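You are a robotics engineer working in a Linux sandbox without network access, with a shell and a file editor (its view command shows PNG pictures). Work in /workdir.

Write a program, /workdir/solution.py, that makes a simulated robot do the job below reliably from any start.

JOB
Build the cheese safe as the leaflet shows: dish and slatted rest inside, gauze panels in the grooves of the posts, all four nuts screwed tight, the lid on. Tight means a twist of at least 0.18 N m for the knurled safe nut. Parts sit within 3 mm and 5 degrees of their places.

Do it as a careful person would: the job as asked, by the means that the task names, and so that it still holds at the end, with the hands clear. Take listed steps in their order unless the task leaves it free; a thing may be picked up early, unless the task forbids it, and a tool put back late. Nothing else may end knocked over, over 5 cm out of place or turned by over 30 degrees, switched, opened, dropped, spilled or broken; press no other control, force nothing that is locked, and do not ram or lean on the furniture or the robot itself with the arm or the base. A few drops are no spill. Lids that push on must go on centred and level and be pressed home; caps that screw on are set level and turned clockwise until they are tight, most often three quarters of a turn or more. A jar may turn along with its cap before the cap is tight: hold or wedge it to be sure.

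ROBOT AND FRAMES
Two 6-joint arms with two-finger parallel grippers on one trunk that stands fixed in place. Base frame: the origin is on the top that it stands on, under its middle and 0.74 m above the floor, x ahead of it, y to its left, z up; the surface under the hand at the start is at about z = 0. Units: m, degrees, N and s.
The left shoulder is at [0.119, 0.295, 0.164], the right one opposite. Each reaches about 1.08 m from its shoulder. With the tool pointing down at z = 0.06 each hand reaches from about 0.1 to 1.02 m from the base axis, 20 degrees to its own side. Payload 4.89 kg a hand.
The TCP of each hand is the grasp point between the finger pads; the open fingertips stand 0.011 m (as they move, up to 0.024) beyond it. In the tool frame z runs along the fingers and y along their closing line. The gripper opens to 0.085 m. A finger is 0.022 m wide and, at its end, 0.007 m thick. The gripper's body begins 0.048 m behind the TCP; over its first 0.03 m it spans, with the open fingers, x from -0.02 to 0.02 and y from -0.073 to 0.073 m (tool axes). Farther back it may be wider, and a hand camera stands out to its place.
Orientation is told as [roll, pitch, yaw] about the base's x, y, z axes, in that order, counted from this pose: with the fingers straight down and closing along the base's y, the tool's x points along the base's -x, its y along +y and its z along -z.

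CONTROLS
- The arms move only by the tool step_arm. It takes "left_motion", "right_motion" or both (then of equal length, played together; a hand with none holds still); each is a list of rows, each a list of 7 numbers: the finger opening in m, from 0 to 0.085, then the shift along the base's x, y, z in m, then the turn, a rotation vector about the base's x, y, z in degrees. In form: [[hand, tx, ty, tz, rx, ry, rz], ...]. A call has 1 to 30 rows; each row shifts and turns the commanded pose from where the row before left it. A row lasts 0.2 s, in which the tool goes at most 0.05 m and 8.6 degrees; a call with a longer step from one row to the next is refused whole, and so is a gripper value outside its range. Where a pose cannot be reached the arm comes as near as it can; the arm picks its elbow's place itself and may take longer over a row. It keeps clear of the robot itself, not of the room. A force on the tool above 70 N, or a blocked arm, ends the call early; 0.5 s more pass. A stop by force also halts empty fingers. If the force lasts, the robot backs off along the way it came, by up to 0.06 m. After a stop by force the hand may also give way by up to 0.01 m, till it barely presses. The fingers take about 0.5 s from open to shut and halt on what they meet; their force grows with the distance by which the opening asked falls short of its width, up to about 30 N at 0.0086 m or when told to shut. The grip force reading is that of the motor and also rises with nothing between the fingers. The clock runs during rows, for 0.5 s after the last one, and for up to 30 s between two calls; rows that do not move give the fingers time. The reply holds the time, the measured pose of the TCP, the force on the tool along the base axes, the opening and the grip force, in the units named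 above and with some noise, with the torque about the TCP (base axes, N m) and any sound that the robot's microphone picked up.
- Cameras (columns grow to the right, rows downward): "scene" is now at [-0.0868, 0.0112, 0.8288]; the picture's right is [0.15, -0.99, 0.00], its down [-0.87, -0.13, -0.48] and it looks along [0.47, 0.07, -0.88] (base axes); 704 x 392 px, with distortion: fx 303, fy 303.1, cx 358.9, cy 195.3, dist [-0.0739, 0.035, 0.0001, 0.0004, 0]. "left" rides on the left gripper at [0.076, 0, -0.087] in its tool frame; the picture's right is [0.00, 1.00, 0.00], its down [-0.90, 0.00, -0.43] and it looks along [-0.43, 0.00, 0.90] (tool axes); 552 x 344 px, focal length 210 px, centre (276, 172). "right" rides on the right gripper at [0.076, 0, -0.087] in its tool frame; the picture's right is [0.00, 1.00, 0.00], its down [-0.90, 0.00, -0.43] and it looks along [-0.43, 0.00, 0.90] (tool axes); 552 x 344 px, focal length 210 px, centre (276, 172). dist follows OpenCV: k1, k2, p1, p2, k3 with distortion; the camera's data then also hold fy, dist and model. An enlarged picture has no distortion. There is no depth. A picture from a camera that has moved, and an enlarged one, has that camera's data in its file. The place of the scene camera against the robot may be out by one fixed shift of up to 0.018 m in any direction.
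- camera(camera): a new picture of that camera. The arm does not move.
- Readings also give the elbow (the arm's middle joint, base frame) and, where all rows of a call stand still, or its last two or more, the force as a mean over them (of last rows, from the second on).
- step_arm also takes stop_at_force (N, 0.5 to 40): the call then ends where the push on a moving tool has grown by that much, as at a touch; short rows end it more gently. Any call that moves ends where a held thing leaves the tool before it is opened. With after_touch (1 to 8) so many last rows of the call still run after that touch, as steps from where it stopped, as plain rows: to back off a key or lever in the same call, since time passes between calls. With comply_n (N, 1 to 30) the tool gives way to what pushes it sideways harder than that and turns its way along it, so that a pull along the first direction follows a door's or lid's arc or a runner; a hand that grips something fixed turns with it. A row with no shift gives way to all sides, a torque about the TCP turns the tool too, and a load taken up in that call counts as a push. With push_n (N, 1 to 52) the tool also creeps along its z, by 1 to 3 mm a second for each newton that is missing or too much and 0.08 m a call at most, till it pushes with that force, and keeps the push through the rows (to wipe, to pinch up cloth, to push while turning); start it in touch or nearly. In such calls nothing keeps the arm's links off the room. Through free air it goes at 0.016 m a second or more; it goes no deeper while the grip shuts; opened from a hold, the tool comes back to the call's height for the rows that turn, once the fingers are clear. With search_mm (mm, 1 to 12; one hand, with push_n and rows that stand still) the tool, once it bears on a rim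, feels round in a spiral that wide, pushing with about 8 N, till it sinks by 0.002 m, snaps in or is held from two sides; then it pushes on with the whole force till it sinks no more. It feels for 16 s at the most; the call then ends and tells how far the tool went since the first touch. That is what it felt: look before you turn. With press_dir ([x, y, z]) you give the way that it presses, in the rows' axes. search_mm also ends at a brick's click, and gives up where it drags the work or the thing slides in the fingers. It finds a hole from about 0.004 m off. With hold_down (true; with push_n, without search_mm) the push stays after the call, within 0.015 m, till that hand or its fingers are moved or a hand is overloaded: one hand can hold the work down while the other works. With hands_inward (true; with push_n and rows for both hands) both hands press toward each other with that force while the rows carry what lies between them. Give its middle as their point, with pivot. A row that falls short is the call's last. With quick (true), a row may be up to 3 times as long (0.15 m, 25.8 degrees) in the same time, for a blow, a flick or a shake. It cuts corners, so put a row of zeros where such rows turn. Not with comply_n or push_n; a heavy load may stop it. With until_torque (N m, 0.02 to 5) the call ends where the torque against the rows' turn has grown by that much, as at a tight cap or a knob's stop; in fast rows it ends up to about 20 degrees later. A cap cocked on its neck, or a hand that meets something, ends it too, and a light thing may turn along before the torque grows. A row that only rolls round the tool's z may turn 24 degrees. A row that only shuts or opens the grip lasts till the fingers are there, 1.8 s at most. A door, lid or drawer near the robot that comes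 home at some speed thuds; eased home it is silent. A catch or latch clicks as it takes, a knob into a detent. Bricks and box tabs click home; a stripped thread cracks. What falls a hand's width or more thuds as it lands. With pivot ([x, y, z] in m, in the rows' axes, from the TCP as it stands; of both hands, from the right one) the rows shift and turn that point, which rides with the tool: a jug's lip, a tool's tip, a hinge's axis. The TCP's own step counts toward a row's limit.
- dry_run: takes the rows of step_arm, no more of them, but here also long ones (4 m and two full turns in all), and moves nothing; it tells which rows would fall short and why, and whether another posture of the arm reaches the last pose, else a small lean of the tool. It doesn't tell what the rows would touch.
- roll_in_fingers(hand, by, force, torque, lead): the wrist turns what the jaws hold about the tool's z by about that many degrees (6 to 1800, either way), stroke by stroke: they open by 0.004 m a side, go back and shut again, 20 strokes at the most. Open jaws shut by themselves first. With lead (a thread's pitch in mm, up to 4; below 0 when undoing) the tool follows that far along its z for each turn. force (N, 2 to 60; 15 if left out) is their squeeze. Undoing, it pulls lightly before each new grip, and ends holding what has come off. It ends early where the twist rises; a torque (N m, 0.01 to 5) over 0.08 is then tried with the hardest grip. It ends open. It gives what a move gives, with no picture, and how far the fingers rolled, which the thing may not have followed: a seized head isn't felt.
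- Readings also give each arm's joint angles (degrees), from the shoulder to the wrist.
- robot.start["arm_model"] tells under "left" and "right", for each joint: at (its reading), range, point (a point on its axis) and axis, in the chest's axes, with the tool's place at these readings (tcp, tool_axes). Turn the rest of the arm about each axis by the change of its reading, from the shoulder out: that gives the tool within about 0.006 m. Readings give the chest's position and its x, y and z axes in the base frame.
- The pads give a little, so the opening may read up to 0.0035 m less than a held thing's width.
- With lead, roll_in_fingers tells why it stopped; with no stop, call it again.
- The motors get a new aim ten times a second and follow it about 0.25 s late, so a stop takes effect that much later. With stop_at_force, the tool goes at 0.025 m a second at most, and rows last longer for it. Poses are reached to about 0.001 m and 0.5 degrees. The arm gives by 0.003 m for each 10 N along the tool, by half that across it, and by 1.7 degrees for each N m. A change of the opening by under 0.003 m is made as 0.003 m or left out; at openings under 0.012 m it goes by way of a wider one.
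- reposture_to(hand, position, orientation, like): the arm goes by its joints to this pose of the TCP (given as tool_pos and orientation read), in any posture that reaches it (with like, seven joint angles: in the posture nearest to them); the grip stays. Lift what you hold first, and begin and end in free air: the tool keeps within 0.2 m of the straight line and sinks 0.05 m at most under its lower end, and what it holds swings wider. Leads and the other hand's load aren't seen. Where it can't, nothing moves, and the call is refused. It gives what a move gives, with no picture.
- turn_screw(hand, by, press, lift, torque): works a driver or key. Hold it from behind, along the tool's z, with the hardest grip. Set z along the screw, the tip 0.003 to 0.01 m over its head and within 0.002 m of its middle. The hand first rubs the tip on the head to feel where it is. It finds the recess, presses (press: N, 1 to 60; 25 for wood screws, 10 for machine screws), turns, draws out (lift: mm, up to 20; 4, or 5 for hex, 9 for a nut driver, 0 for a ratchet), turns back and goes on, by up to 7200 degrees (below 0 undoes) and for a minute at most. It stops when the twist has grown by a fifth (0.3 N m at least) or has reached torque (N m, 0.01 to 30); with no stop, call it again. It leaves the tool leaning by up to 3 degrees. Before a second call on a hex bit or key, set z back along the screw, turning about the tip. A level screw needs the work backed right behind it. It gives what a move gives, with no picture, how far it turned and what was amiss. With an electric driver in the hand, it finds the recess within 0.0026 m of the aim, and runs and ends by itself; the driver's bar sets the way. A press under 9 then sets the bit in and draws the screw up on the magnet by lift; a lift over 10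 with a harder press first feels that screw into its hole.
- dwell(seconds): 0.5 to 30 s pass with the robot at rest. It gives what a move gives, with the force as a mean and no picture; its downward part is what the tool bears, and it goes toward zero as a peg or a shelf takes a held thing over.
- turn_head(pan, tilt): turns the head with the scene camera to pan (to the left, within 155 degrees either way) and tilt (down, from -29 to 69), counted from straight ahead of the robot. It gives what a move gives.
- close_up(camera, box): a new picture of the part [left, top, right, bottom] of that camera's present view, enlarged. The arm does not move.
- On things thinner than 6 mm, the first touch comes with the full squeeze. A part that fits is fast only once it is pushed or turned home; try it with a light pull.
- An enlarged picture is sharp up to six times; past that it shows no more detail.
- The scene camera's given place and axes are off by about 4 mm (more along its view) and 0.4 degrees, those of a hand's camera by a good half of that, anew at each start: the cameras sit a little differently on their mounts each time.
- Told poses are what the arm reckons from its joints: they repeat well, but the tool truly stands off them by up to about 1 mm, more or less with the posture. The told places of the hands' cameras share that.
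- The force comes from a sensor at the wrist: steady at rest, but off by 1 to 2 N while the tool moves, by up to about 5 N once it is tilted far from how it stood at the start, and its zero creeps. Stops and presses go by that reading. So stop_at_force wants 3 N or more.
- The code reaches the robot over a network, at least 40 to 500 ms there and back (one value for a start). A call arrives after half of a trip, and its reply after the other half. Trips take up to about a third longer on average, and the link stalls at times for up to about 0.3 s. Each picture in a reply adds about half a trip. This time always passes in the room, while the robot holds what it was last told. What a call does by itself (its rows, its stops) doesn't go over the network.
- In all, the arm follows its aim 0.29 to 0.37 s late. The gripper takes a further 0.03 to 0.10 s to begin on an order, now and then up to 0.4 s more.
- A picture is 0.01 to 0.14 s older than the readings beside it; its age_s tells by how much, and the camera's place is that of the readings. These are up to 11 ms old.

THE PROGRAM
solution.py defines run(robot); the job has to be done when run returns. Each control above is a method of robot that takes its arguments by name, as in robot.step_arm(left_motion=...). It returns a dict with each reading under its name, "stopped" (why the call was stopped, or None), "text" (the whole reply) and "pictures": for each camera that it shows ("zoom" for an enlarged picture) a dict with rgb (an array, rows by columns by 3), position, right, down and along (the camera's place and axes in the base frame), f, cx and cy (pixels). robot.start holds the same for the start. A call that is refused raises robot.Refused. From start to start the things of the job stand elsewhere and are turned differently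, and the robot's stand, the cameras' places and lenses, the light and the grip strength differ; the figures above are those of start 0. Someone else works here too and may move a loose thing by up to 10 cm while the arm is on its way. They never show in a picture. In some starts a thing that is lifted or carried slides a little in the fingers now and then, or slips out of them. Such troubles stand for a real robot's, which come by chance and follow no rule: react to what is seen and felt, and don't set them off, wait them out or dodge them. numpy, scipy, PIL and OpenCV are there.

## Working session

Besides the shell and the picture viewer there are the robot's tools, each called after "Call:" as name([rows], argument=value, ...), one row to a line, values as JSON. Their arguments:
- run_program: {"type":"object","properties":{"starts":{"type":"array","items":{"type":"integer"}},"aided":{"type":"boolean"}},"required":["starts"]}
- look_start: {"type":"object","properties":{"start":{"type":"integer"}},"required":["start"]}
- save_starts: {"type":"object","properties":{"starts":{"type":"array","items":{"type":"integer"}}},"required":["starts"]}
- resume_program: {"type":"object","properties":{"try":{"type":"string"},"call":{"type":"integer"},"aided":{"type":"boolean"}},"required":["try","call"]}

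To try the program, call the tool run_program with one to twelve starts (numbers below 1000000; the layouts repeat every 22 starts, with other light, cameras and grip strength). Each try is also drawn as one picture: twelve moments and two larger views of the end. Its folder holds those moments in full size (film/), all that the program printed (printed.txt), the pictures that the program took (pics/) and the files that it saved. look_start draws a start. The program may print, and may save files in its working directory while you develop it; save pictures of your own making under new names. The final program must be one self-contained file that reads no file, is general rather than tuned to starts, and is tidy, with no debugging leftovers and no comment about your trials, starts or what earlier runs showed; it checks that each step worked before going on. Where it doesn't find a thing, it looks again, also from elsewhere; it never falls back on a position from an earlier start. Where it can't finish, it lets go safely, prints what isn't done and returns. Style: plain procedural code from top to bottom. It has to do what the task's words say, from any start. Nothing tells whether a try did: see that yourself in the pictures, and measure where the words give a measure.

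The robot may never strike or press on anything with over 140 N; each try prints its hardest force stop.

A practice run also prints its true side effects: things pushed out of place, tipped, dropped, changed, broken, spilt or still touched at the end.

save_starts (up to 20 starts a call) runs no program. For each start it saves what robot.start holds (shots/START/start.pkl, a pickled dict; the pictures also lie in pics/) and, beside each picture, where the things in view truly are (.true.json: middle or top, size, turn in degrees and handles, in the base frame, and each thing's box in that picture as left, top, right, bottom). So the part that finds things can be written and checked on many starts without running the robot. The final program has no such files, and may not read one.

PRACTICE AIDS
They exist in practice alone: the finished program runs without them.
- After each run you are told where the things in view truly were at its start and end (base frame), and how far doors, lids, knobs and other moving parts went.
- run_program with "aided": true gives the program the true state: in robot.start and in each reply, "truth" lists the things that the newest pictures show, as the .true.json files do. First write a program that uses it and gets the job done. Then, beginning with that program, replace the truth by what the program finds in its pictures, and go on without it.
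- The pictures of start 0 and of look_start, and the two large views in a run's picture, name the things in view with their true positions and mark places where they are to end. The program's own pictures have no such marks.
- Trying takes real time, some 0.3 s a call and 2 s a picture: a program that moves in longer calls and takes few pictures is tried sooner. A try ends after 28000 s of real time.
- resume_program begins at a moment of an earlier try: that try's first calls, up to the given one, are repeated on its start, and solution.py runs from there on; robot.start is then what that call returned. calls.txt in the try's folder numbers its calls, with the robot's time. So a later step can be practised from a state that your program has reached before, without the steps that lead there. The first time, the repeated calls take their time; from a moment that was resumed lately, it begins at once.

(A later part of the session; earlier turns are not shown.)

Call:
run_program(starts=[302,303,304,305,306,307,308,309,310,311])

```text
start 302: the program ran to its end; ended at 1468 s after 671 calls; force stops 0; side effects: none; picture: runs/043_start302/film.png
truly, at the start (base frame, m): cheese safe base middle [0.209, 0.025, 0.08], turned -36.0 degrees; grooved safe post middle [0.275, 0.434, 0.066], turned 90.0 degrees; grooved safe post middle [0.275, 0.368, 0.066], turned 90.0 degrees; grooved safe post middle [0.275, 0.302, 0.066], turned 90.0 degrees; grooved safe post middle [0.275, 0.236, 0.066], turned 90.0 degrees; long gauze panel middle [0.425, 0.335, 0.063], turned -90.0 degrees; long gauze panel middle [0.49, 0.335, 0.063], turned -90.0 degrees; short gauze panel middle [0.355, 0.404, 0.063], turned -90.0 degrees; short gauze panel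 middle [0.355, 0.266, 0.063], turned -90.0 degrees; little vinegar dish middle [0.624, 0.193, 0.014], turned -49.0 degrees; slatted cheese rest middle [0.627, 0.381, 0.03], turned -98.0 degrees; safe top frame middle [0.436, -0.335, 0.024], turned -90.0 degrees; cheese safe lid middle [0.292, -0.283, 0.03], turned -90.0 degrees; knurled safe nut middle [0.234, -0.479, 0.01], turned 87.0 degrees; knurled safe nut middle [0.321, -0.397, 0.017], turned -90.0 degrees; knurled safe nut middle [0.321, -0.449, 0.017], turned -90.0 degrees
truly, at the end (base frame, m): cheese safe base middle [0.408, 0.003, 0.08], turned -91.0 degrees; grooved safe post middle [0.473, 0.096, 0.073], turned 179.0 degrees; grooved safe post middle [0.349, 0.1, 0.073], turned -91.0 degrees; grooved safe post middle [0.344, -0.09, 0.073], turned -2.0 degrees; grooved safe post middle [0.468, -0.094, 0.073], turned 89.0 degrees; long gauze panel middle [0.47, 0.002, 0.076], turned 89.0 degrees; long gauze panel middle [0.347, 0.005, 0.076], turned 88.0 degrees; short gauze panel middle [0.407, -0.092, 0.076], turned 178.0 degrees; little vinegar dish middle [0.408, 0.003, 0.025], turned -2.0 degrees; slatted cheese rest middle [0.408, 0.003, 0.037], turned 88.0 degrees; safe top frame middle [0.408, 0.003, 0.137], turned 88.0 degrees; cheese safe lid middle [0.408, 0.003, 0.157], turned -92.0 degrees; knurled safe nut middle [0.468, -0.093, 0.151], turned 139.0 degrees; knurled safe nut middle [0.344, -0.09, 0.151], turned 125.0 degrees; knurled safe nut middle [0.473, 0.097, 0.151], turned -41.0 degrees; knurled safe nut middle [0.349, 0.1, 0.151], turned -27.0 degrees
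The cheese safe is built.

start 303: the program ran to its end; ended at 1422 s after 688 calls; force stops 0; side effects: none; picture: runs/043_start303/film.png
truly, at the start (base frame, m): cheese safe base middle [0.191, -0.056, 0.08], turned 179.0 degrees; grooved safe post middle [0.225, 0.434, 0.066], turned 90.0 degrees; grooved safe post middle [0.225, 0.368, 0.066], turned 90.0 degrees; grooved safe post middle [0.225, 0.302, 0.066], turned 90.0 degrees; grooved safe post middle [0.225, 0.236, 0.066], turned 90.0 degrees; long gauze panel middle [0.375, 0.335, 0.063], turned -90.0 degrees; long gauze panel middle [0.44, 0.335, 0.063], turned -90.0 degrees; short gauze panel middle [0.305, 0.404, 0.063], turned -90.0 degrees; short gauze panel middle [0.305, 0.266, 0.063], turned -90.0 degrees; little vinegar dish middle [0.608, 0.222, 0.018], turned -58.0 degrees; slatted cheese rest middle [0.591, 0.423, 0.026], turned -103.0 degrees; safe top frame middle [0.386, -0.335, 0.024], turned -90.0 degrees; cheese safe lid middle [0.242, -0.283, 0.03], turned -90.0 degrees; knurled safe nut middle [0.09, -0.298, 0.009], turned 138.0 degrees; knurled safe nut middle [0.215, -0.449, 0.017], turned -90.0 degrees; knurled safe nut middle [0.271, -0.397, 0.017], turned -90.0 degrees
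truly, at the end (base frame, m): cheese safe base middle [0.41, 0.005, 0.08], turned 91.0 degrees; grooved safe post middle [0.471, 0.1, 0.073], turned -179.0 degrees; grooved safe post middle [0.35, -0.091, 0.073], turned 1.0 degrees; grooved safe post middle [0.474, -0.089, 0.073], turned 91.0 degrees; long gauze panel middle [0.472, 0.006, 0.076], turned 91.0 degrees; short gauze panel middle [0.412, -0.09, 0.076], turned -179.0 degrees; little vinegar dish middle [0.41, 0.005, 0.025], turned -72.0 degrees; slatted cheese rest middle [0.41, 0.005, 0.037], turned 91.0 degrees; safe top frame middle [0.411, 0.005, 0.137], turned 90.0 degrees; cheese safe lid middle [0.41, 0.005, 0.157], turned 90.0 degrees; knurled safe nut middle [0.471, 0.101, 0.151], turned 59.0 degrees; knurled safe nut middle [0.474, -0.089, 0.151], turned -60.0 degrees; knurled safe nut middle [0.347, 0.099, 0.151], turned -36.0 degrees; knurled safe nut middle [0.35, -0.091, 0.151], turned 125.0 degrees; cheese safe leaflet middle [0.577, -0.41, 0.133], turned -90.0 degrees; safe shelf board middle [0.556, 0.314, 0.004], turned -87.0 degrees
The cheese safe is built.

start 304: the program ran to its end; ended at 1541 s after 646 calls; force stops 0; side effects: none; picture: runs/043_start304/film.png
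truly, at the start (base frame, m): cheese safe base middle [0.192, 0.136, 0.08], turned -97.0 degrees; grooved safe post middle [0.275, 0.534, 0.066], turned 90.0 degrees; grooved safe post middle [0.275, 0.468, 0.066], turned 90.0 degrees; grooved safe post middle [0.275, 0.402, 0.066], turned 90.0 degrees; grooved safe post middle [0.275, 0.336, 0.066], turned 90.0 degrees; long gauze panel middle [0.425, 0.435, 0.063], turned -90.0 degrees; long gauze panel middle [0.49, 0.435, 0.063], turned -90.0 degrees; short gauze panel middle [0.355, 0.504, 0.063], turned -90.0 degrees; short gauze panel middle [0.355, 0.366, 0.063], turned -90.0 degrees; little vinegar dish middle [0.617, 0.346, 0.018], turned -118.0 degrees; slatted cheese rest middle [0.622, 0.565, 0.026], turned 17.0 degrees; safe top frame middle [0.436, -0.235, 0.024], turned -90.0 degrees; cheese safe lid middle [0.292, -0.183, 0.03], turned -90.0 degrees; knurled safe nut middle [0.162, -0.219, 0.009], turned -120.0 degrees; knurled safe nut middle [0.259, -0.361, 0.017], turned -39.0 degrees; knurled safe nut middle [0.44, -0.09, 0.01], turned 63.0 degrees
truly, at the end (base frame, m): cheese safe base middle [0.413, 0.096, 0.08], turned -90.0 degrees; grooved safe post middle [0.475, 0.191, 0.073], turned 180.0 degrees; grooved safe post middle [0.351, 0.191, 0.073], turned -92.0 degrees; grooved safe post middle [0.35, 0.001, 0.073], turned -1.0 degrees; grooved safe post middle [0.474, 0.001, 0.073], turned 90.0 degrees; long gauze panel middle [0.475, 0.096, 0.076], turned 90.0 degrees; long gauze panel middle [0.35, 0.096, 0.076], turned 90.0 degrees; short gauze panel middle [0.413, 0.0, 0.076], turned 180.0 degrees; little vinegar dish middle [0.412, 0.096, 0.025], turned -87.0 degrees; slatted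 cheese rest middle [0.413, 0.096, 0.037], turned -90.0 degrees; safe top frame middle [0.413, 0.096, 0.137], turned -90.0 degrees; cheese safe lid middle [0.413, 0.096, 0.157], turned -90.0 degrees; knurled safe nut middle [0.351, 0.191, 0.151], turned -107.0 degrees; knurled safe nut middle [0.475, 0.19, 0.151], turned 18.0 degrees; knurled safe nut middle [0.35, 0.001, 0.151], turned 6.0 degrees; knurled safe nut middle [0.474, 0.0, 0.151], turned -55.0 degrees
The cheese safe is built.

start 305: the program ran to its end; ended at 1492 s after 681 calls; force stops 1, the hardest at 70 N; side effects: none; picture: runs/043_start305/film.png
truly, at the start (base frame, m): cheese safe base middle [0.293, -0.094, 0.08], turned 155.0 degrees; grooved safe post middle [0.225, 0.384, 0.066], turned 90.0 degrees; grooved safe post middle [0.225, 0.318, 0.066], turned 90.0 degrees; grooved safe post middle [0.225, 0.252, 0.066], turned 90.0 degrees; grooved safe post middle [0.225, 0.186, 0.066], turned 90.0 degrees; long gauze panel middle [0.375, 0.285, 0.063], turned -90.0 degrees; long gauze panel middle [0.44, 0.285, 0.063], turned -90.0 degrees; short gauze panel middle [0.305, 0.354, 0.063], turned -90.0 degrees; short gauze panel middle [0.305, 0.216, 0.063], turned -90.0 degrees; little vinegar dish middle [0.583, 0.165, 0.018], turned 176.0 degrees; slatted cheese rest middle [0.577, 0.284, 0.03], turned 83.0 degrees; safe top frame middle [0.386, -0.385, 0.024], turned -90.0 degrees; cheese safe lid middle [0.242, -0.333, 0.03], turned -90.0 degrees; knurled safe nut middle [0.191, -0.494, 0.017], turned -124.0 degrees; knurled safe nut middle [0.271, -0.447, 0.017], turned -90.0 degrees; knurled safe nut middle [0.271, -0.499, 0.017], turned -90.0 degrees
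truly, at the end (base frame, m): cheese safe base middle [0.409, -0.052, 0.08], turned 89.0 degrees; grooved safe post middle [0.348, 0.043, 0.073], turned -91.0 degrees; grooved safe post middle [0.473, 0.042, 0.073], turned 179.0 degrees; grooved safe post middle [0.47, -0.148, 0.073], turned 89.0 degrees; grooved safe post middle [0.346, -0.147, 0.073], turned -1.0 degrees; long gauze panel middle [0.471, -0.054, 0.076], turned -91.0 degrees; long gauze panel middle [0.347, -0.052, 0.076], turned -91.0 degrees; short gauze panel middle [0.408, -0.148, 0.076], turned 179.0 degrees; little vinegar dish middle [0.408, -0.052, 0.025], turned 62.0 degrees; slatted cheese rest middle [0.409, -0.052, 0.037], turned -91.0 degrees; safe top frame middle [0.409, -0.053, 0.137], turned 89.0 degrees; cheese safe lid middle [0.409, -0.053, 0.157], turned -91.0 degrees; knurled safe nut middle [0.47, -0.148, 0.151], turned -172.0 degrees; knurled safe nut middle [0.346, -0.147, 0.151], turned -63.0 degrees; knurled safe nut middle [0.348, 0.043, 0.151], turned -9.0 degrees; knurled safe nut middle [0.472, 0.042, 0.151], turned 2.0 degrees
The cheese safe is built.

start 306: the program ran to its end; ended at 1405 s after 660 calls; force stops 0; side effects: none; picture: runs/043_start306/film.png
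truly, at the start (base frame, m): cheese safe base middle [0.228, 0.053, 0.08], turned -85.0 degrees; grooved safe post middle [0.225, 0.484, 0.066], turned 90.0 degrees; grooved safe post middle [0.225, 0.418, 0.066], turned 90.0 degrees; grooved safe post middle [0.225, 0.352, 0.066], turned 90.0 degrees; grooved safe post middle [0.225, 0.286, 0.066], turned 90.0 degrees; long gauze panel middle [0.375, 0.385, 0.063], turned -90.0 degrees; long gauze panel middle [0.44, 0.385, 0.063], turned -90.0 degrees; short gauze panel middle [0.305, 0.454, 0.063], turned -90.0 degrees; short gauze panel middle [0.305, 0.316, 0.063], turned -90.0 degrees; little vinegar dish middle [0.61, 0.303, 0.018], turned 0.0 degrees; slatted cheese rest middle [0.587, 0.422, 0.026], turned 89.0 degrees; safe top frame middle [0.386, -0.285, 0.024], turned -90.0 degrees; cheese safe lid middle [0.242, -0.233, 0.03], turned -90.0 degrees; knurled safe nut middle [0.215, -0.399, 0.017], turned -90.0 degrees; knurled safe nut middle [0.271, -0.347, 0.017], turned -90.0 degrees; knurled safe nut middle [0.271, -0.399, 0.017], turned -90.0 degrees
truly, at the end (base frame, m): cheese safe base middle [0.411, 0.046, 0.08], turned -90.0 degrees; grooved safe post middle [0.473, 0.141, 0.073], turned 180.0 degrees; grooved safe post middle [0.349, 0.141, 0.073], turned -88.0 degrees; grooved safe post middle [0.349, -0.049, 0.073], turned 0.0 degrees; grooved safe post middle [0.474, -0.049, 0.073], turned 90.0 degrees; long gauze panel middle [0.473, 0.046, 0.076], turned 90.0 degrees; long gauze panel middle [0.349, 0.046, 0.076], turned 90.0 degrees; short gauze panel middle [0.412, -0.049, 0.076], turned -180.0 degrees; little vinegar dish middle [0.412, 0.047, 0.025], turned -65.0 degrees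; slatted cheese rest middle [0.411, 0.046, 0.037], turned -90.0 degrees; safe top frame middle [0.411, 0.046, 0.137], turned -89.0 degrees; cheese safe lid middle [0.411, 0.046, 0.157], turned -90.0 degrees; knurled safe nut middle [0.349, -0.049, 0.151], turned 166.0 degrees; knurled safe nut middle [0.349, 0.141, 0.151], turned 117.0 degrees; knurled safe nut middle [0.473, -0.049, 0.151], turned -28.0 degrees; knurled safe nut middle [0.473, 0.141, 0.151], turned -28.0 degrees
The cheese safe is built.

start 307: the program ran to its end; ended at 1453 s after 681 calls; force stops 0; side effects: none; picture: runs/043_start307/film.png
truly, at the start (base frame, m): cheese safe base middle [0.193, -0.013, 0.08], turned -92.0 degrees; grooved safe post middle [0.175, 0.302, 0.066], turned 90.0 degrees; grooved safe post middle [0.175, 0.236, 0.066], turned 90.0 degrees; long gauze panel middle [0.325, 0.335, 0.063], turned -90.0 degrees; long gauze panel middle [0.39, 0.335, 0.063], turned -90.0 degrees; short gauze panel middle [0.255, 0.404, 0.063], turned -90.0 degrees; short gauze panel middle [0.255, 0.266, 0.063], turned -90.0 degrees; little vinegar dish middle [0.555, 0.202, 0.017], turned -57.0 degrees; slatted cheese rest middle [0.543, 0.373, 0.03], turned -74.0 degrees; safe top frame middle [0.336, -0.335, 0.024], turned -90.0 degrees; cheese safe lid middle [0.192, -0.283, 0.03], turned -90.0 degrees; cheese safe leaflet middle [0.527, -0.41, 0.133], turned -90.0 degrees; linen napkin middle [0.831, -0.112, 0.14], its own corners [[0.673, -0.267, 0.141], [0.975, -0.269, 0.14], [0.983, 0.034, 0.142], [0.681, 0.037, 0.14]], 100% lying open; safe shelf board middle [0.539, 0.334, 0.004], turned -84.0 degrees; iron heat dial middle [0.845, -0.559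, 0.199], turned to 0.0 degrees (shut 0.0, open 270.0); iron middle [0.83, -0.559, 0.196], turned 0.0 degrees
truly, at the end (base frame, m): cheese safe base middle [0.412, -0.005, 0.08], turned -90.0 degrees; grooved safe post middle [0.351, 0.091, 0.073], turned -91.0 degrees; grooved safe post middle [0.349, -0.099, 0.073], turned 0.0 degrees; grooved safe post middle [0.475, 0.089, 0.073], turned 178.0 degrees; grooved safe post middle [0.473, -0.1, 0.073], turned 89.0 degrees; long gauze panel middle [0.474, -0.005, 0.076], turned 89.0 degrees; long gauze panel middle [0.35, -0.005, 0.076], turned 89.0 degrees; short gauze panel middle [0.411, -0.099, 0.076], turned 180.0 degrees; little vinegar dish middle [0.411, -0.005, 0.025], turned -45.0 degrees; slatted cheese rest middle [0.412, -0.005, 0.037], turned -91.0 degrees; safe top frame middle [0.413, -0.005, 0.137], turned -90.0 degrees; cheese safe lid middle [0.412, -0.005, 0.157], turned -90.0 degrees; knurled safe nut middle [0.475, 0.09, 0.151], turned -33.0 degrees; knurled safe nut middle [0.349, -0.099, 0.151], turned -111.0 degrees; knurled safe nut middle [0.351, 0.091, 0.151], turned -89.0 degrees; knurled safe nut middle [0.473, -0.1, 0.151], turned -82.0 degrees
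truly, parts that move: iron heat dial turns from 0 (shut) to 270 (open) degrees: 0 at the start, 0 to 0 on the way, 0 at the end
The cheese safe is built.

start 308: the program ran to its end; ended at 1293 s after 639 calls; force stops 0; side effects: none; picture: runs/043_start308/film.png
truly, at the start (base frame, m): cheese safe base middle [0.189, 0.101, 0.08], turned -86.0 degrees; grooved safe post middle [0.225, 0.484, 0.066], turned 90.0 degrees; grooved safe post middle [0.225, 0.418, 0.066], turned 90.0 degrees; grooved safe post middle [0.225, 0.352, 0.066], turned 90.0 degrees; grooved safe post middle [0.225, 0.286, 0.066], turned 90.0 degrees; long gauze panel middle [0.375, 0.385, 0.063], turned -90.0 degrees; long gauze panel middle [0.44, 0.385, 0.063], turned -90.0 degrees; short gauze panel middle [0.305, 0.454, 0.063], turned -90.0 degrees; short gauze panel middle [0.305, 0.316, 0.063], turned -90.0 degrees; little vinegar dish middle [0.581, 0.27, 0.015], turned -147.0 degrees; slatted cheese rest middle [0.567, 0.452, 0.03], turned -89.0 degrees; safe top frame middle [0.386, -0.285, 0.024], turned -90.0 degrees; cheese safe lid middle [0.242, -0.233, 0.03], turned -90.0 degrees; knurled safe nut middle [0.149, -0.229, 0.009], turned 124.0 degrees; knurled safe nut middle [0.205, -0.401, 0.017], turned 96.0 degrees; knurled safe nut middle [0.271, -0.347, 0.017], turned -90.0 degrees
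truly, at the end (base frame, m): cheese safe base middle [0.406, 0.048, 0.08], turned -89.0 degrees; grooved safe post middle [0.467, 0.144, 0.073], turned -179.0 degrees; grooved safe post middle [0.343, 0.142, 0.073], turned -89.0 degrees; grooved safe post middle [0.344, -0.048, 0.073], turned 1.0 degrees; grooved safe post middle [0.469, -0.046, 0.073], turned 91.0 degrees; long gauze panel middle [0.468, 0.049, 0.076], turned 91.0 degrees; short gauze panel middle [0.407, -0.047, 0.076], turned -179.0 degrees; short gauze panel middle [0.405, 0.143, 0.076], turned -179.0 degrees; little vinegar dish middle [0.406, 0.049, 0.025], turned -105.0 degrees; slatted cheese rest middle [0.406, 0.048, 0.037], turned 91.0 degrees; safe top frame middle [0.405, 0.048, 0.137], turned -90.0 degrees; cheese safe lid middle [0.405, 0.048, 0.157], turned -89.0 degrees; knurled safe nut middle [0.467, 0.144, 0.151], turned 137.0 degrees; knurled safe nut middle [0.469, -0.046, 0.151], turned 108.0 degrees; knurled safe nut middle [0.345, -0.047, 0.151], turned -46.0 degrees; knurled safe nut middle [0.343, 0.143, 0.151], turned -24.0 degrees
The cheese safe is built.

start 309: the program ran to its end; ended at 1325 s after 632 calls; force stops 0; side effects: none; picture: runs/043_start309/film.png
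truly, at the start (base frame, m): grooved safe post middle [0.225, 0.484, 0.066], turned 90.0 degrees; grooved safe post middle [0.225, 0.418, 0.066], turned 90.0 degrees; grooved safe post middle [0.225, 0.352, 0.066], turned 90.0 degrees; grooved safe post middle [0.225, 0.286, 0.066], turned 90.0 degrees; long gauze panel middle [0.375, 0.385, 0.063], turned -90.0 degrees; long gauze panel middle [0.44, 0.385, 0.063], turned -90.0 degrees; short gauze panel middle [0.305, 0.454, 0.063], turned -90.0 degrees; short gauze panel middle [0.305, 0.316, 0.063], turned -90.0 degrees; little vinegar dish middle [0.551, 0.24, 0.014], turned 110.0 degrees; slatted cheese rest middle [0.602, 0.5, 0.026], turned 86.0 degrees; safe top frame middle [0.386, -0.285, 0.024], turned -90.0 degrees; cheese safe lid middle [0.242, -0.233, 0.03], turned -90.0 degrees; knurled safe nut middle [0.215, -0.399, 0.017], turned -90.0 degrees; knurled safe nut middle [0.271, -0.347, 0.017], turned -90.0 degrees; knurled safe nut middle [0.26, -0.416, 0.017], turned 38.0 degrees; safe shelf board middle [0.54, 0.385, 0.004], turned -90.0 degrees
truly, at the end (base frame, m): cheese safe base middle [0.402, 0.042, 0.08], turned -91.0 degrees; grooved safe post middle [0.466, 0.136, 0.073], turned 179.0 degrees; grooved safe post middle [0.338, -0.052, 0.073], turned -1.0 degrees; grooved safe post middle [0.463, -0.054, 0.073], turned 89.0 degrees; long gauze panel middle [0.465, 0.041, 0.076], turned 89.0 degrees; short gauze panel middle [0.401, -0.053, 0.076], turned 179.0 degrees; little vinegar dish middle [0.402, 0.042, 0.025], turned 127.0 degrees; slatted cheese rest middle [0.402, 0.042, 0.037], turned -91.0 degrees; safe top frame middle [0.402, 0.042, 0.137], turned -91.0 degrees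; cheese safe lid middle [0.402, 0.042, 0.157], turned -91.0 degrees; knurled safe nut middle [0.339, -0.052, 0.151], turned 149.0 degrees; knurled safe nut middle [0.463, -0.054, 0.151], turned 99.0 degrees; knurled safe nut middle [0.466, 0.136, 0.151], turned -18.0 degrees; knurled safe nut middle [0.342, 0.138, 0.151], turned 52.0 degrees; cheese safe leaflet middle [0.577, -0.36, 0.133], turned -90.0 degrees; safe shelf board middle [0.54, 0.385, 0.004], turned -90.0 degrees
The cheese safe is built.

start 310: the program ran to its end; ended at 1468 s after 635 calls; force stops 0; side effects: none; picture: runs/043_start310/film.png
truly, at the start (base frame, m): cheese safe base middle [0.21, 0.177, 0.08], turned -27.0 degrees; grooved safe post middle [0.225, 0.584, 0.066], turned 90.0 degrees; long gauze panel middle [0.375, 0.485, 0.063], turned -90.0 degrees; long gauze panel middle [0.44, 0.485, 0.063], turned -90.0 degrees; short gauze panel middle [0.305, 0.416, 0.063], turned -90.0 degrees; little vinegar dish middle [0.562, 0.373, 0.018], turned 34.0 degrees; slatted cheese rest middle [0.576, 0.61, 0.022], turned 140.0 degrees; safe top frame middle [0.386, -0.185, 0.024], turned -90.0 degrees; cheese safe lid middle [0.242, -0.133, 0.03], turned -90.0 degrees; knurled safe nut middle [0.146, -0.157, 0.009], turned -39.0 degrees; knurled safe nut middle [0.215, -0.299, 0.017], turned -90.0 degrees; knurled safe nut middle [0.271, -0.247, 0.017], turned -90.0 degrees; knurled safe nut middle [0.255, -0.331, 0.012], turned -58.0 degrees; cheese safe leaflet middle [0.581, -0.267, 0.133], turned -89.0 degrees; iron heat dial middle [0.895, -0.409, 0.199], turned to 0.0 degrees (shut 0.0, open 270.0); iron middle [0.88, -0.409, 0.196], turned 0.0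 degrees
truly, at the end (base frame, m): cheese safe base middle [0.412, 0.146, 0.08], turned -90.0 degrees; grooved safe post middle [0.474, 0.242, 0.073], turned -180.0 degrees; grooved safe post middle [0.35, 0.242, 0.073], turned -91.0 degrees; grooved safe post middle [0.35, 0.051, 0.073], turned 0.0 degrees; grooved safe post middle [0.474, 0.051, 0.073], turned 90.0 degrees; long gauze panel middle [0.474, 0.147, 0.076], turned 90.0 degrees; long gauze panel middle [0.35, 0.146, 0.076], turned 90.0 degrees; short gauze panel middle [0.412, 0.051, 0.076], turned -180.0 degrees; little vinegar dish middle [0.412, 0.146, 0.025], turned 7.0 degrees; slatted cheese rest middle [0.412, 0.147, 0.037], turned 90.0 degrees; safe top frame middle [0.412, 0.146, 0.137], turned -90.0 degrees; cheese safe lid middle [0.412, 0.147, 0.157], turned -90.0 degrees; knurled safe nut middle [0.35, 0.051, 0.151], turned -51.0 degrees; knurled safe nut middle [0.474, 0.052, 0.151], turned -91.0 degrees; knurled safe nut middle [0.474, 0.242, 0.151], turned -119.0 degrees; knurled safe nut middle [0.35, 0.241, 0.151], turned 95.0 degrees
truly, parts that move: iron heat dial turns from 0 (shut) to 270 (open) degrees: 0 at the start, 0 to 0 on the way, 0 at the end
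The cheese safe is built.

start 311: the program ran to its end; ended at 1489 s after 622 calls; force stops 0; side effects: none; picture: runs/043_start311/film.png
truly, at the start (base frame, m): cheese safe base middle [0.201, 0.06, 0.08], turned 99.0 degrees; grooved safe post middle [0.275, 0.484, 0.066], turned 90.0 degrees; grooved safe post middle [0.275, 0.418, 0.066], turned 90.0 degrees; grooved safe post middle [0.275, 0.352, 0.066], turned 90.0 degrees; grooved safe post middle [0.275, 0.286, 0.066], turned 90.0 degrees; long gauze panel middle [0.425, 0.385, 0.063], turned -90.0 degrees; long gauze panel middle [0.49, 0.385, 0.063], turned -90.0 degrees; short gauze panel middle [0.355, 0.454, 0.063], turned -90.0 degrees; short gauze panel middle [0.355, 0.316, 0.063], turned -90.0 degrees; little vinegar dish middle [0.635, 0.269, 0.018], turned -9.0 degrees; slatted cheese rest middle [0.65, 0.484, 0.026], turned -117.0 degrees; safe top frame middle [0.436, -0.285, 0.024], turned -90.0 degrees; cheese safe lid middle [0.292, -0.233, 0.03], turned -90.0 degrees; knurled safe nut middle [0.099, -0.274, 0.009], turned -4.0 degrees; knurled safe nut middle [0.265, -0.399, 0.017], turned -90.0 degrees; knurled safe nut middle [0.321, -0.347, 0.017], turned -90.0 degrees
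truly, at the end (base frame, m): cheese safe base middle [0.408, 0.047, 0.08], turned 91.0 degrees; grooved safe post middle [0.469, 0.143, 0.073], turned -179.0 degrees; grooved safe post middle [0.345, 0.14, 0.073], turned -89.0 degrees; grooved safe post middle [0.348, -0.049, 0.073], turned 2.0 degrees; grooved safe post middle [0.472, -0.047, 0.073], turned 91.0 degrees; long gauze panel middle [0.47, 0.048, 0.076], turned 91.0 degrees; long gauze panel middle [0.347, 0.046, 0.076], turned 91.0 degrees; short gauze panel middle [0.411, -0.048, 0.076], turned -179.0 degrees; little vinegar dish middle [0.408, 0.047, 0.025], turned 2.0 degrees; slatted cheese rest middle [0.408, 0.046, 0.037], turned 91.0 degrees; safe top frame middle [0.408, 0.047, 0.137], turned -89.0 degrees; cheese safe lid middle [0.408, 0.047, 0.157], turned -89.0 degrees; knurled safe nut middle [0.468, 0.143, 0.151], turned -47.0 degrees; knurled safe nut middle [0.472, -0.047, 0.151], turned -42.0 degrees; knurled safe nut middle [0.348, -0.049, 0.151], turned -33.0 degrees; knurled safe nut middle [0.344, 0.141, 0.151], turned -37.0 degrees
The cheese safe is built.
```

```bash
cd /workdir && md5sum solution.py && for s in 302 303 304 305 306 307 308 309 310 311; do d=runs/043_start$s; echo "== $s"; ls $d | tr '\n' ' '; echo; cat $d/printed.txt | tail -5; wc -l $d/calls.txt; done; ls runs/043_start302/film; head -20 runs/043_start302/calls.txt
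```

```text
656319300dc205b4a02698603fbb324d  solution.py
== 302
calls.txt film film.png pics printed.txt solution.py 
The cheese safe is built.
671 runs/043_start302/calls.txt
== 303
calls.txt film film.png pics printed.txt solution.py 
The cheese safe is built.
688 runs/043_start303/calls.txt
== 304
calls.txt film film.png pics printed.txt solution.py 
The cheese safe is built.
646 runs/043_start304/calls.txt
== 305
calls.txt film film.png pics printed.txt solution.py 
The cheese safe is built.
681 runs/043_start305/calls.txt
== 306
calls.txt film film.png pics printed.txt solution.py 
The cheese safe is built.
660 runs/043_start306/calls.txt
== 307
calls.txt film film.png pics printed.txt solution.py 
The cheese safe is built.
681 runs/043_start307/calls.txt
== 308
calls.txt film film.png pics printed.txt solution.py 
The cheese safe is built.
639 runs/043_start308/calls.txt
== 309
calls.txt film film.png pics printed.txt solution.py 
The cheese safe is built.
632 runs/043_start309/calls.txt
== 310
calls.txt film film.png pics printed.txt solution.py 
The cheese safe is built.
635 runs/043_start310/calls.txt
== 311
calls.txt film film.png pics printed.txt solution.py 
The cheese safe is built.
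622 runs/043_start311/calls.txt
00_0s.png
01_38s.png
02_101s.png
03_148s.png
04_238s.png
05_339s.png
06_529s.png
07_727s.png
08_902s.png
09_1056s.png
10_1300s.png
11_1468s.png
1 1.6 s step_arm
2 3.4 s step_arm
3 6.0 s step_arm
4 6.2 s camera
5 7.2 s close_up
6 8.2 s close_up
7 9.4 s close_up
8 12.4 s step_arm
9 12.5 s camera
10 14.2 s close_up
11 15.9 s close_up
12 17.6 s dry_run
13 21.0 s step_arm
14 24.3 s step_arm
15 24.4 s close_up
16 31.8 s step_arm
17 33.2 s step_arm
18 33.3 s close_up
19 38.1 s step_arm
20 38.2 s close_up
```

View /workdir/runs/043_start305/film.png

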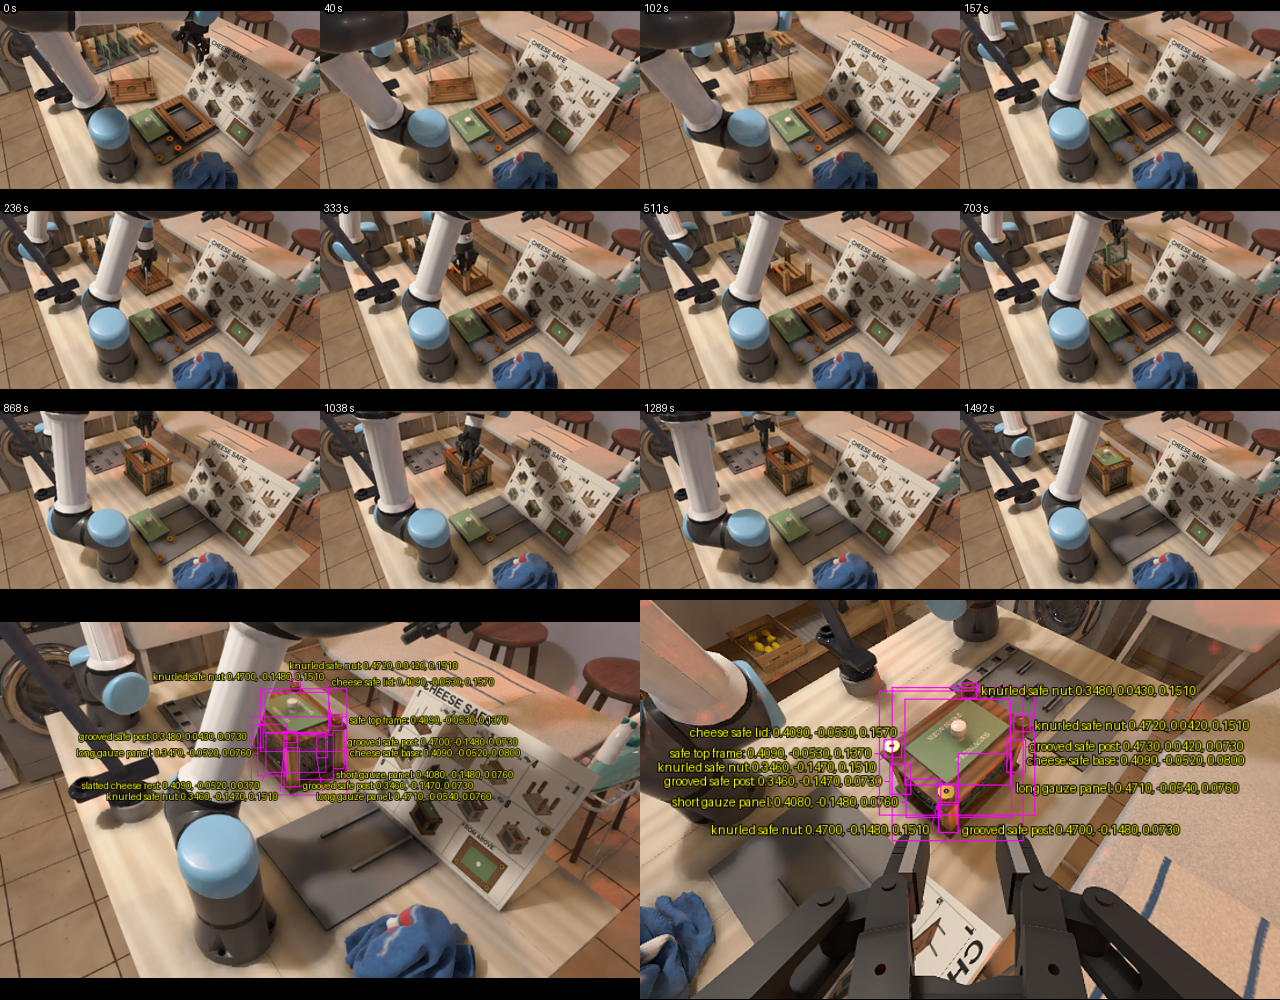

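```bash
cd /workdir && grep -v -E '^[0-9]+ [0-9.]+ s [a-z_]+$' runs/043_start305/calls.txt | head; for s in 302 303 304 305 306 307 308 309 310 311; do echo -n "$s rolls: "; grep -c roll_in_fingers runs/043_start$s/calls.txt; done; grep -n -i "torque" solution.py | head -20
python3 - <<'E'
from PIL import Image, ImageDraw
import glob
starts=range(302,312)
W,H=640,378
sheet=Image.new('RGB',(W*3,H*4))
for i,s in enumerate(starts):
    f=sorted(glob.glob(f'runs/043_start{s}/film/*.png'))[-1]
    im=Image.open(f).convert('RGB').resize((W,H),Image.LANCZOS)
    ImageDraw.Draw(im).text((5,5),str(s),fill=(255,255,0))
    sheet.paste(im,((i%3)*W,(i//3)*H))
sheet.save('ends_043.png')
sheet=Image.new('RGB',(W*3,H*4))
for i,s in enumerate(starts):
    f=sorted(glob.glob(f'runs/043_start{s}/pics/*.png'))[-1]
    print(s,f)
    im=Image.open(f).convert('RGB').resize((W,H),Image.LANCZOS)
    ImageDraw.Draw(im).text((5,5),str(s),fill=(255,255,0))
    sheet.paste(im,((i%3)*W,(i//3)*H))
sheet.save('lastpics_043.png')
E
```

```text
302 rolls: 4
303 rolls: 4
304 rolls: 4
305 rolls: 4
306 rolls: 4
307 rolls: 4
308 rolls: 4
309 rolls: 4
310 rolls: 4
311 rolls: 4
1990:        stopped = take_in(now["robot"].step_arm(**{hand + "_motion": forth}, until_torque=0.12))["stopped"]
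2018:    for torque in TWISTS:
2019:        reply = take_in(now["robot"].roll_in_fingers(hand=hand, by=720, force=25, torque=torque, lead=1000 * PITCH))
2022:        if "torque asked for" in (reply["stopped"] or "") and sits_in(hand, name, seat):
302 runs/043_start302/pics/728_zoom.png
303 runs/043_start303/pics/741_zoom.png
304 runs/043_start304/pics/702_zoom.png
305 runs/043_start305/pics/736_zoom.png
306 runs/043_start306/pics/714_zoom.png
307 runs/043_start307/pics/737_zoom.png
308 runs/043_start308/pics/689_zoom.png
309 runs/043_start309/pics/685_zoom.png
310 runs/043_start310/pics/691_zoom.png
311 runs/043_start311/pics/678_zoom.png
```

View /workdir/ends_043.png

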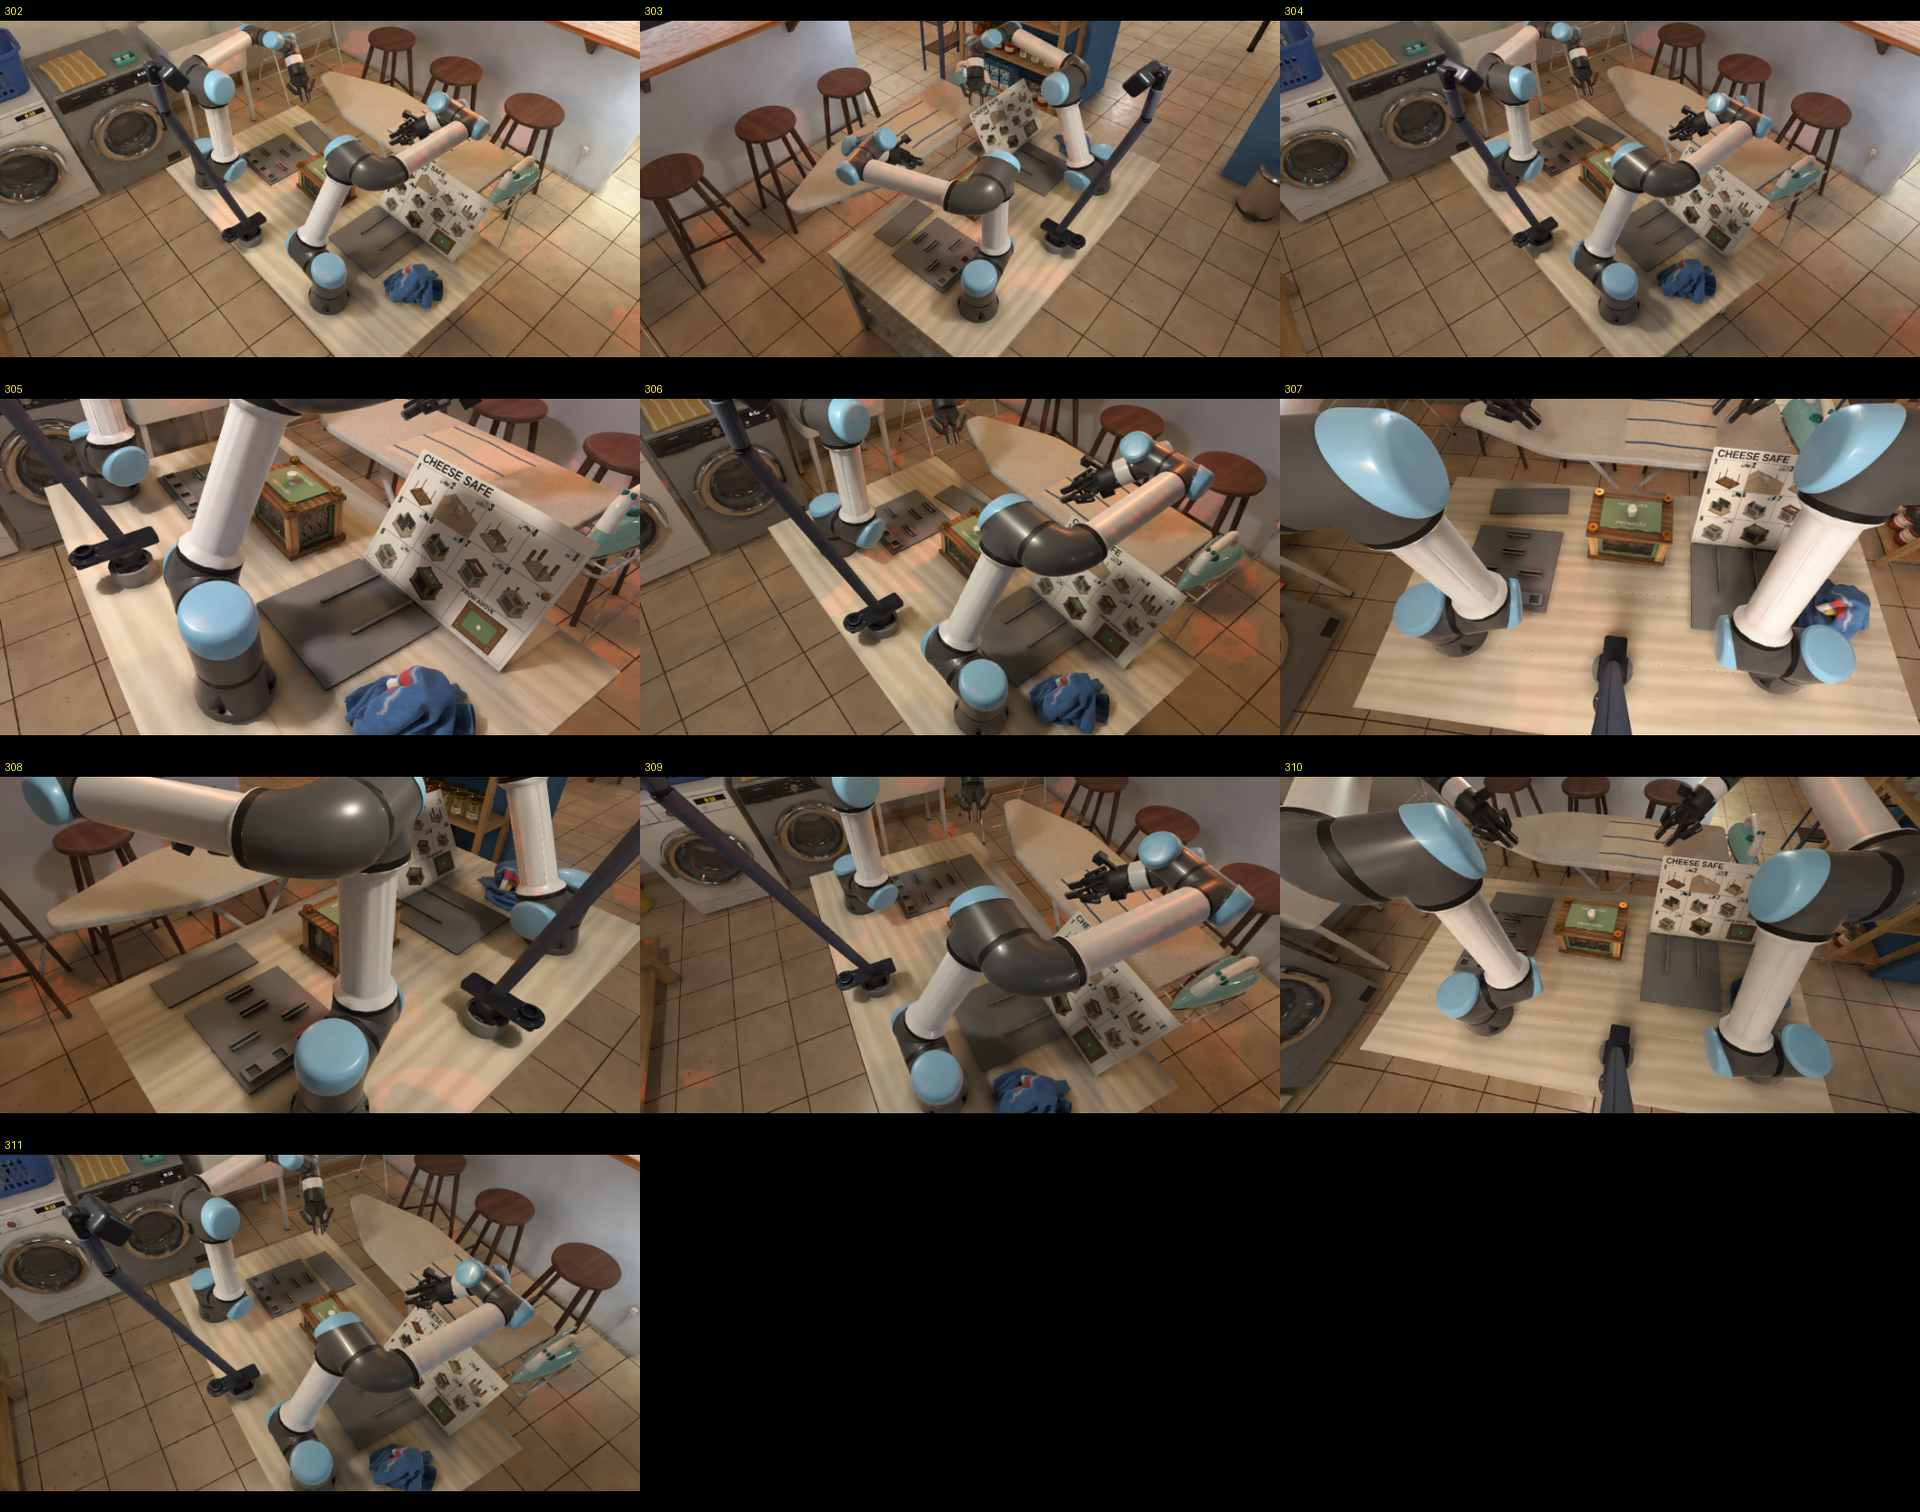

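View /workdir/lastpics_043.png

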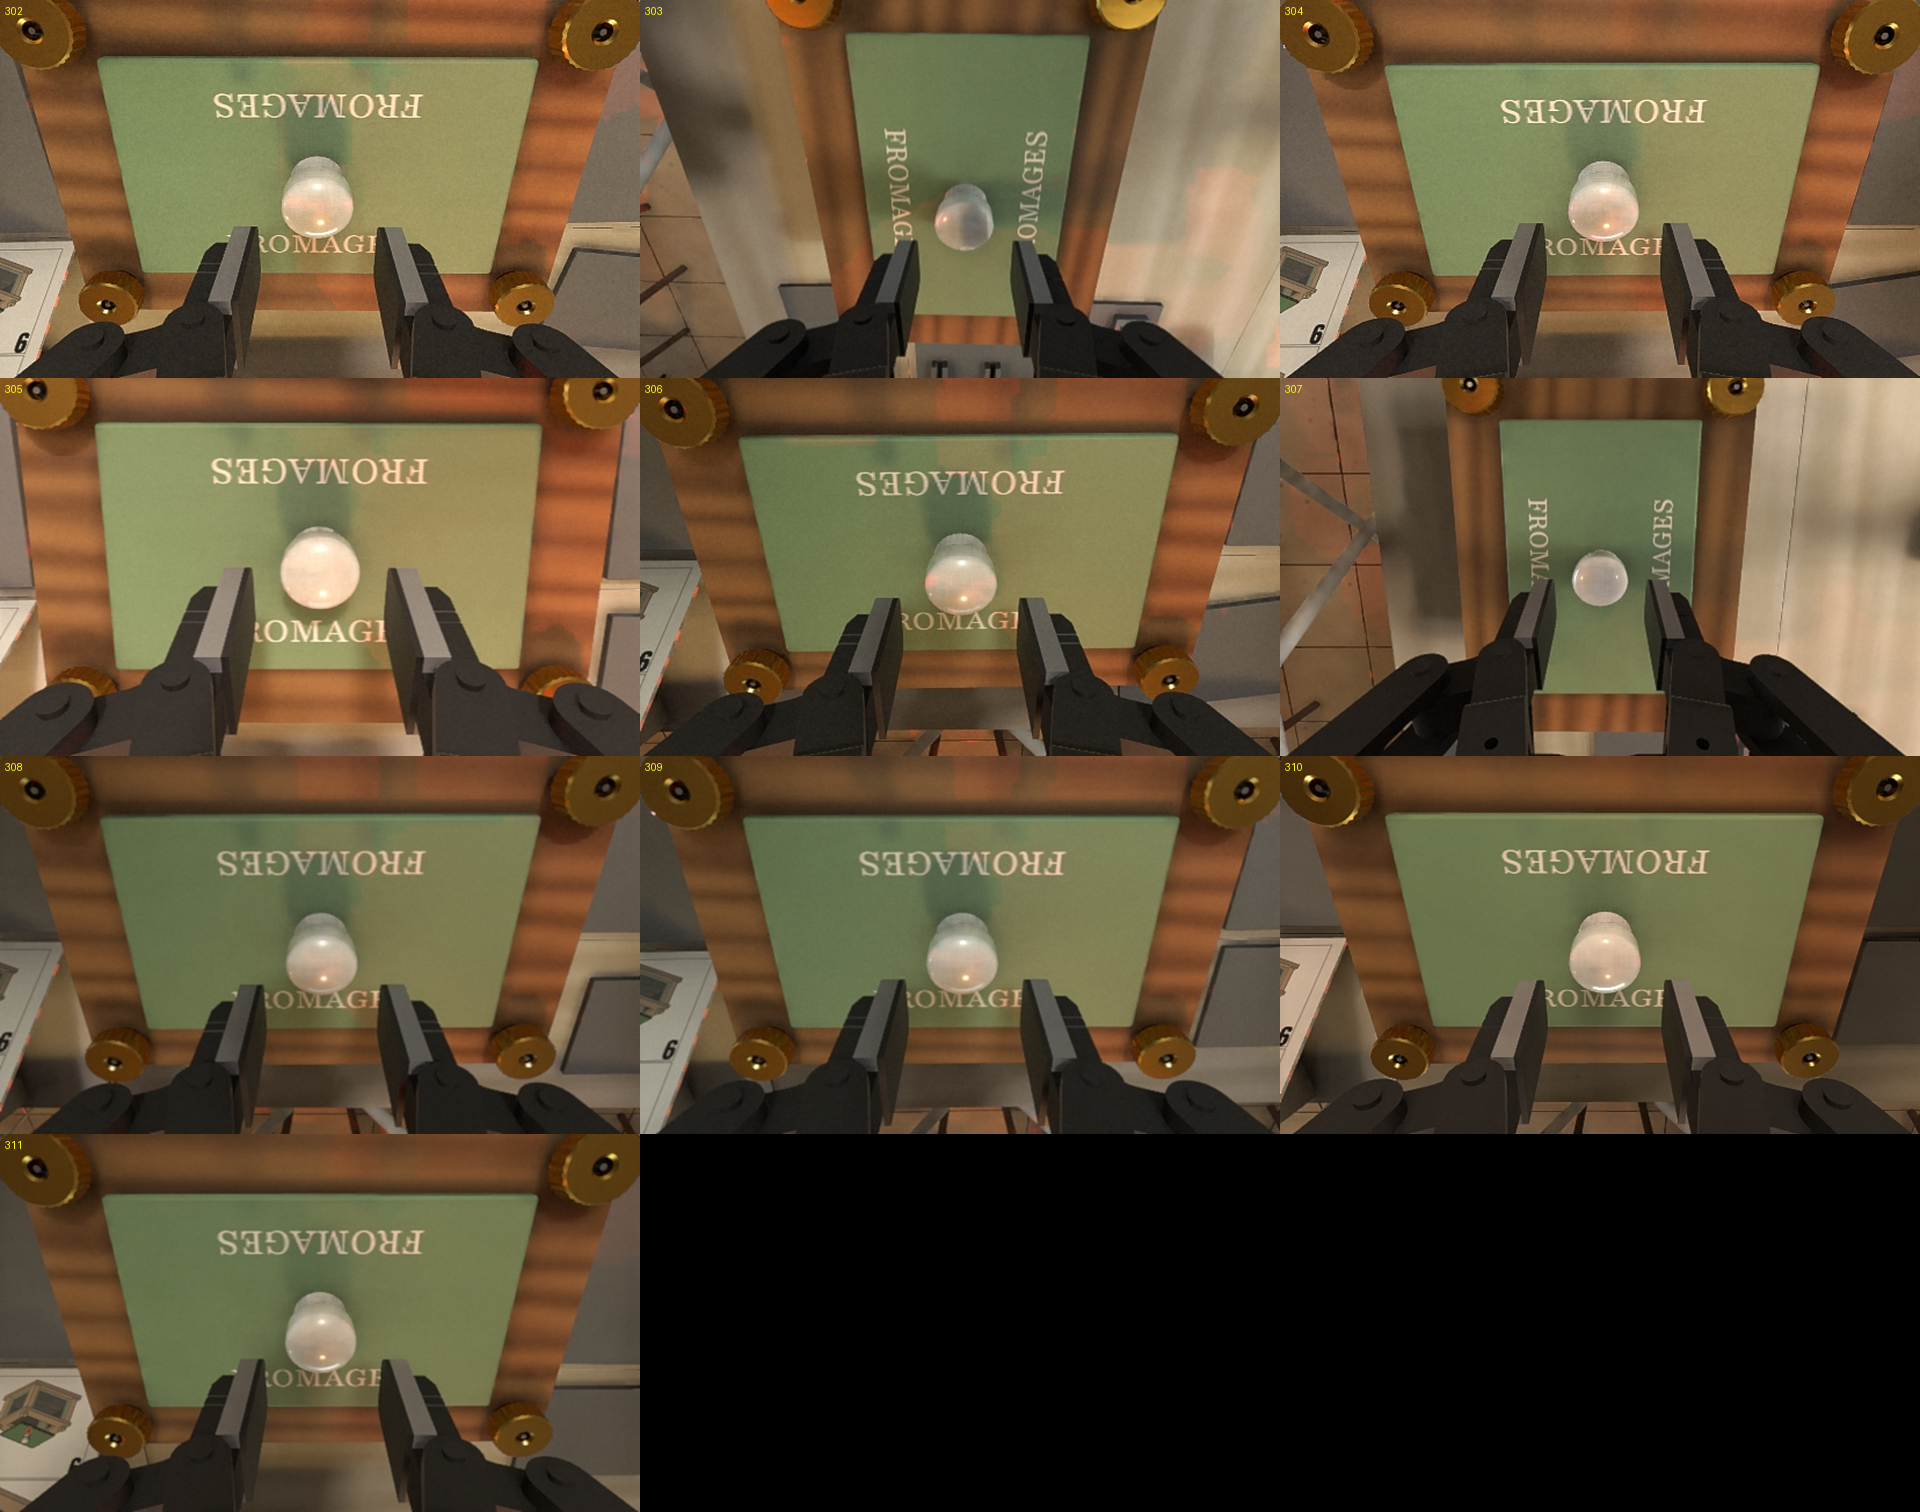

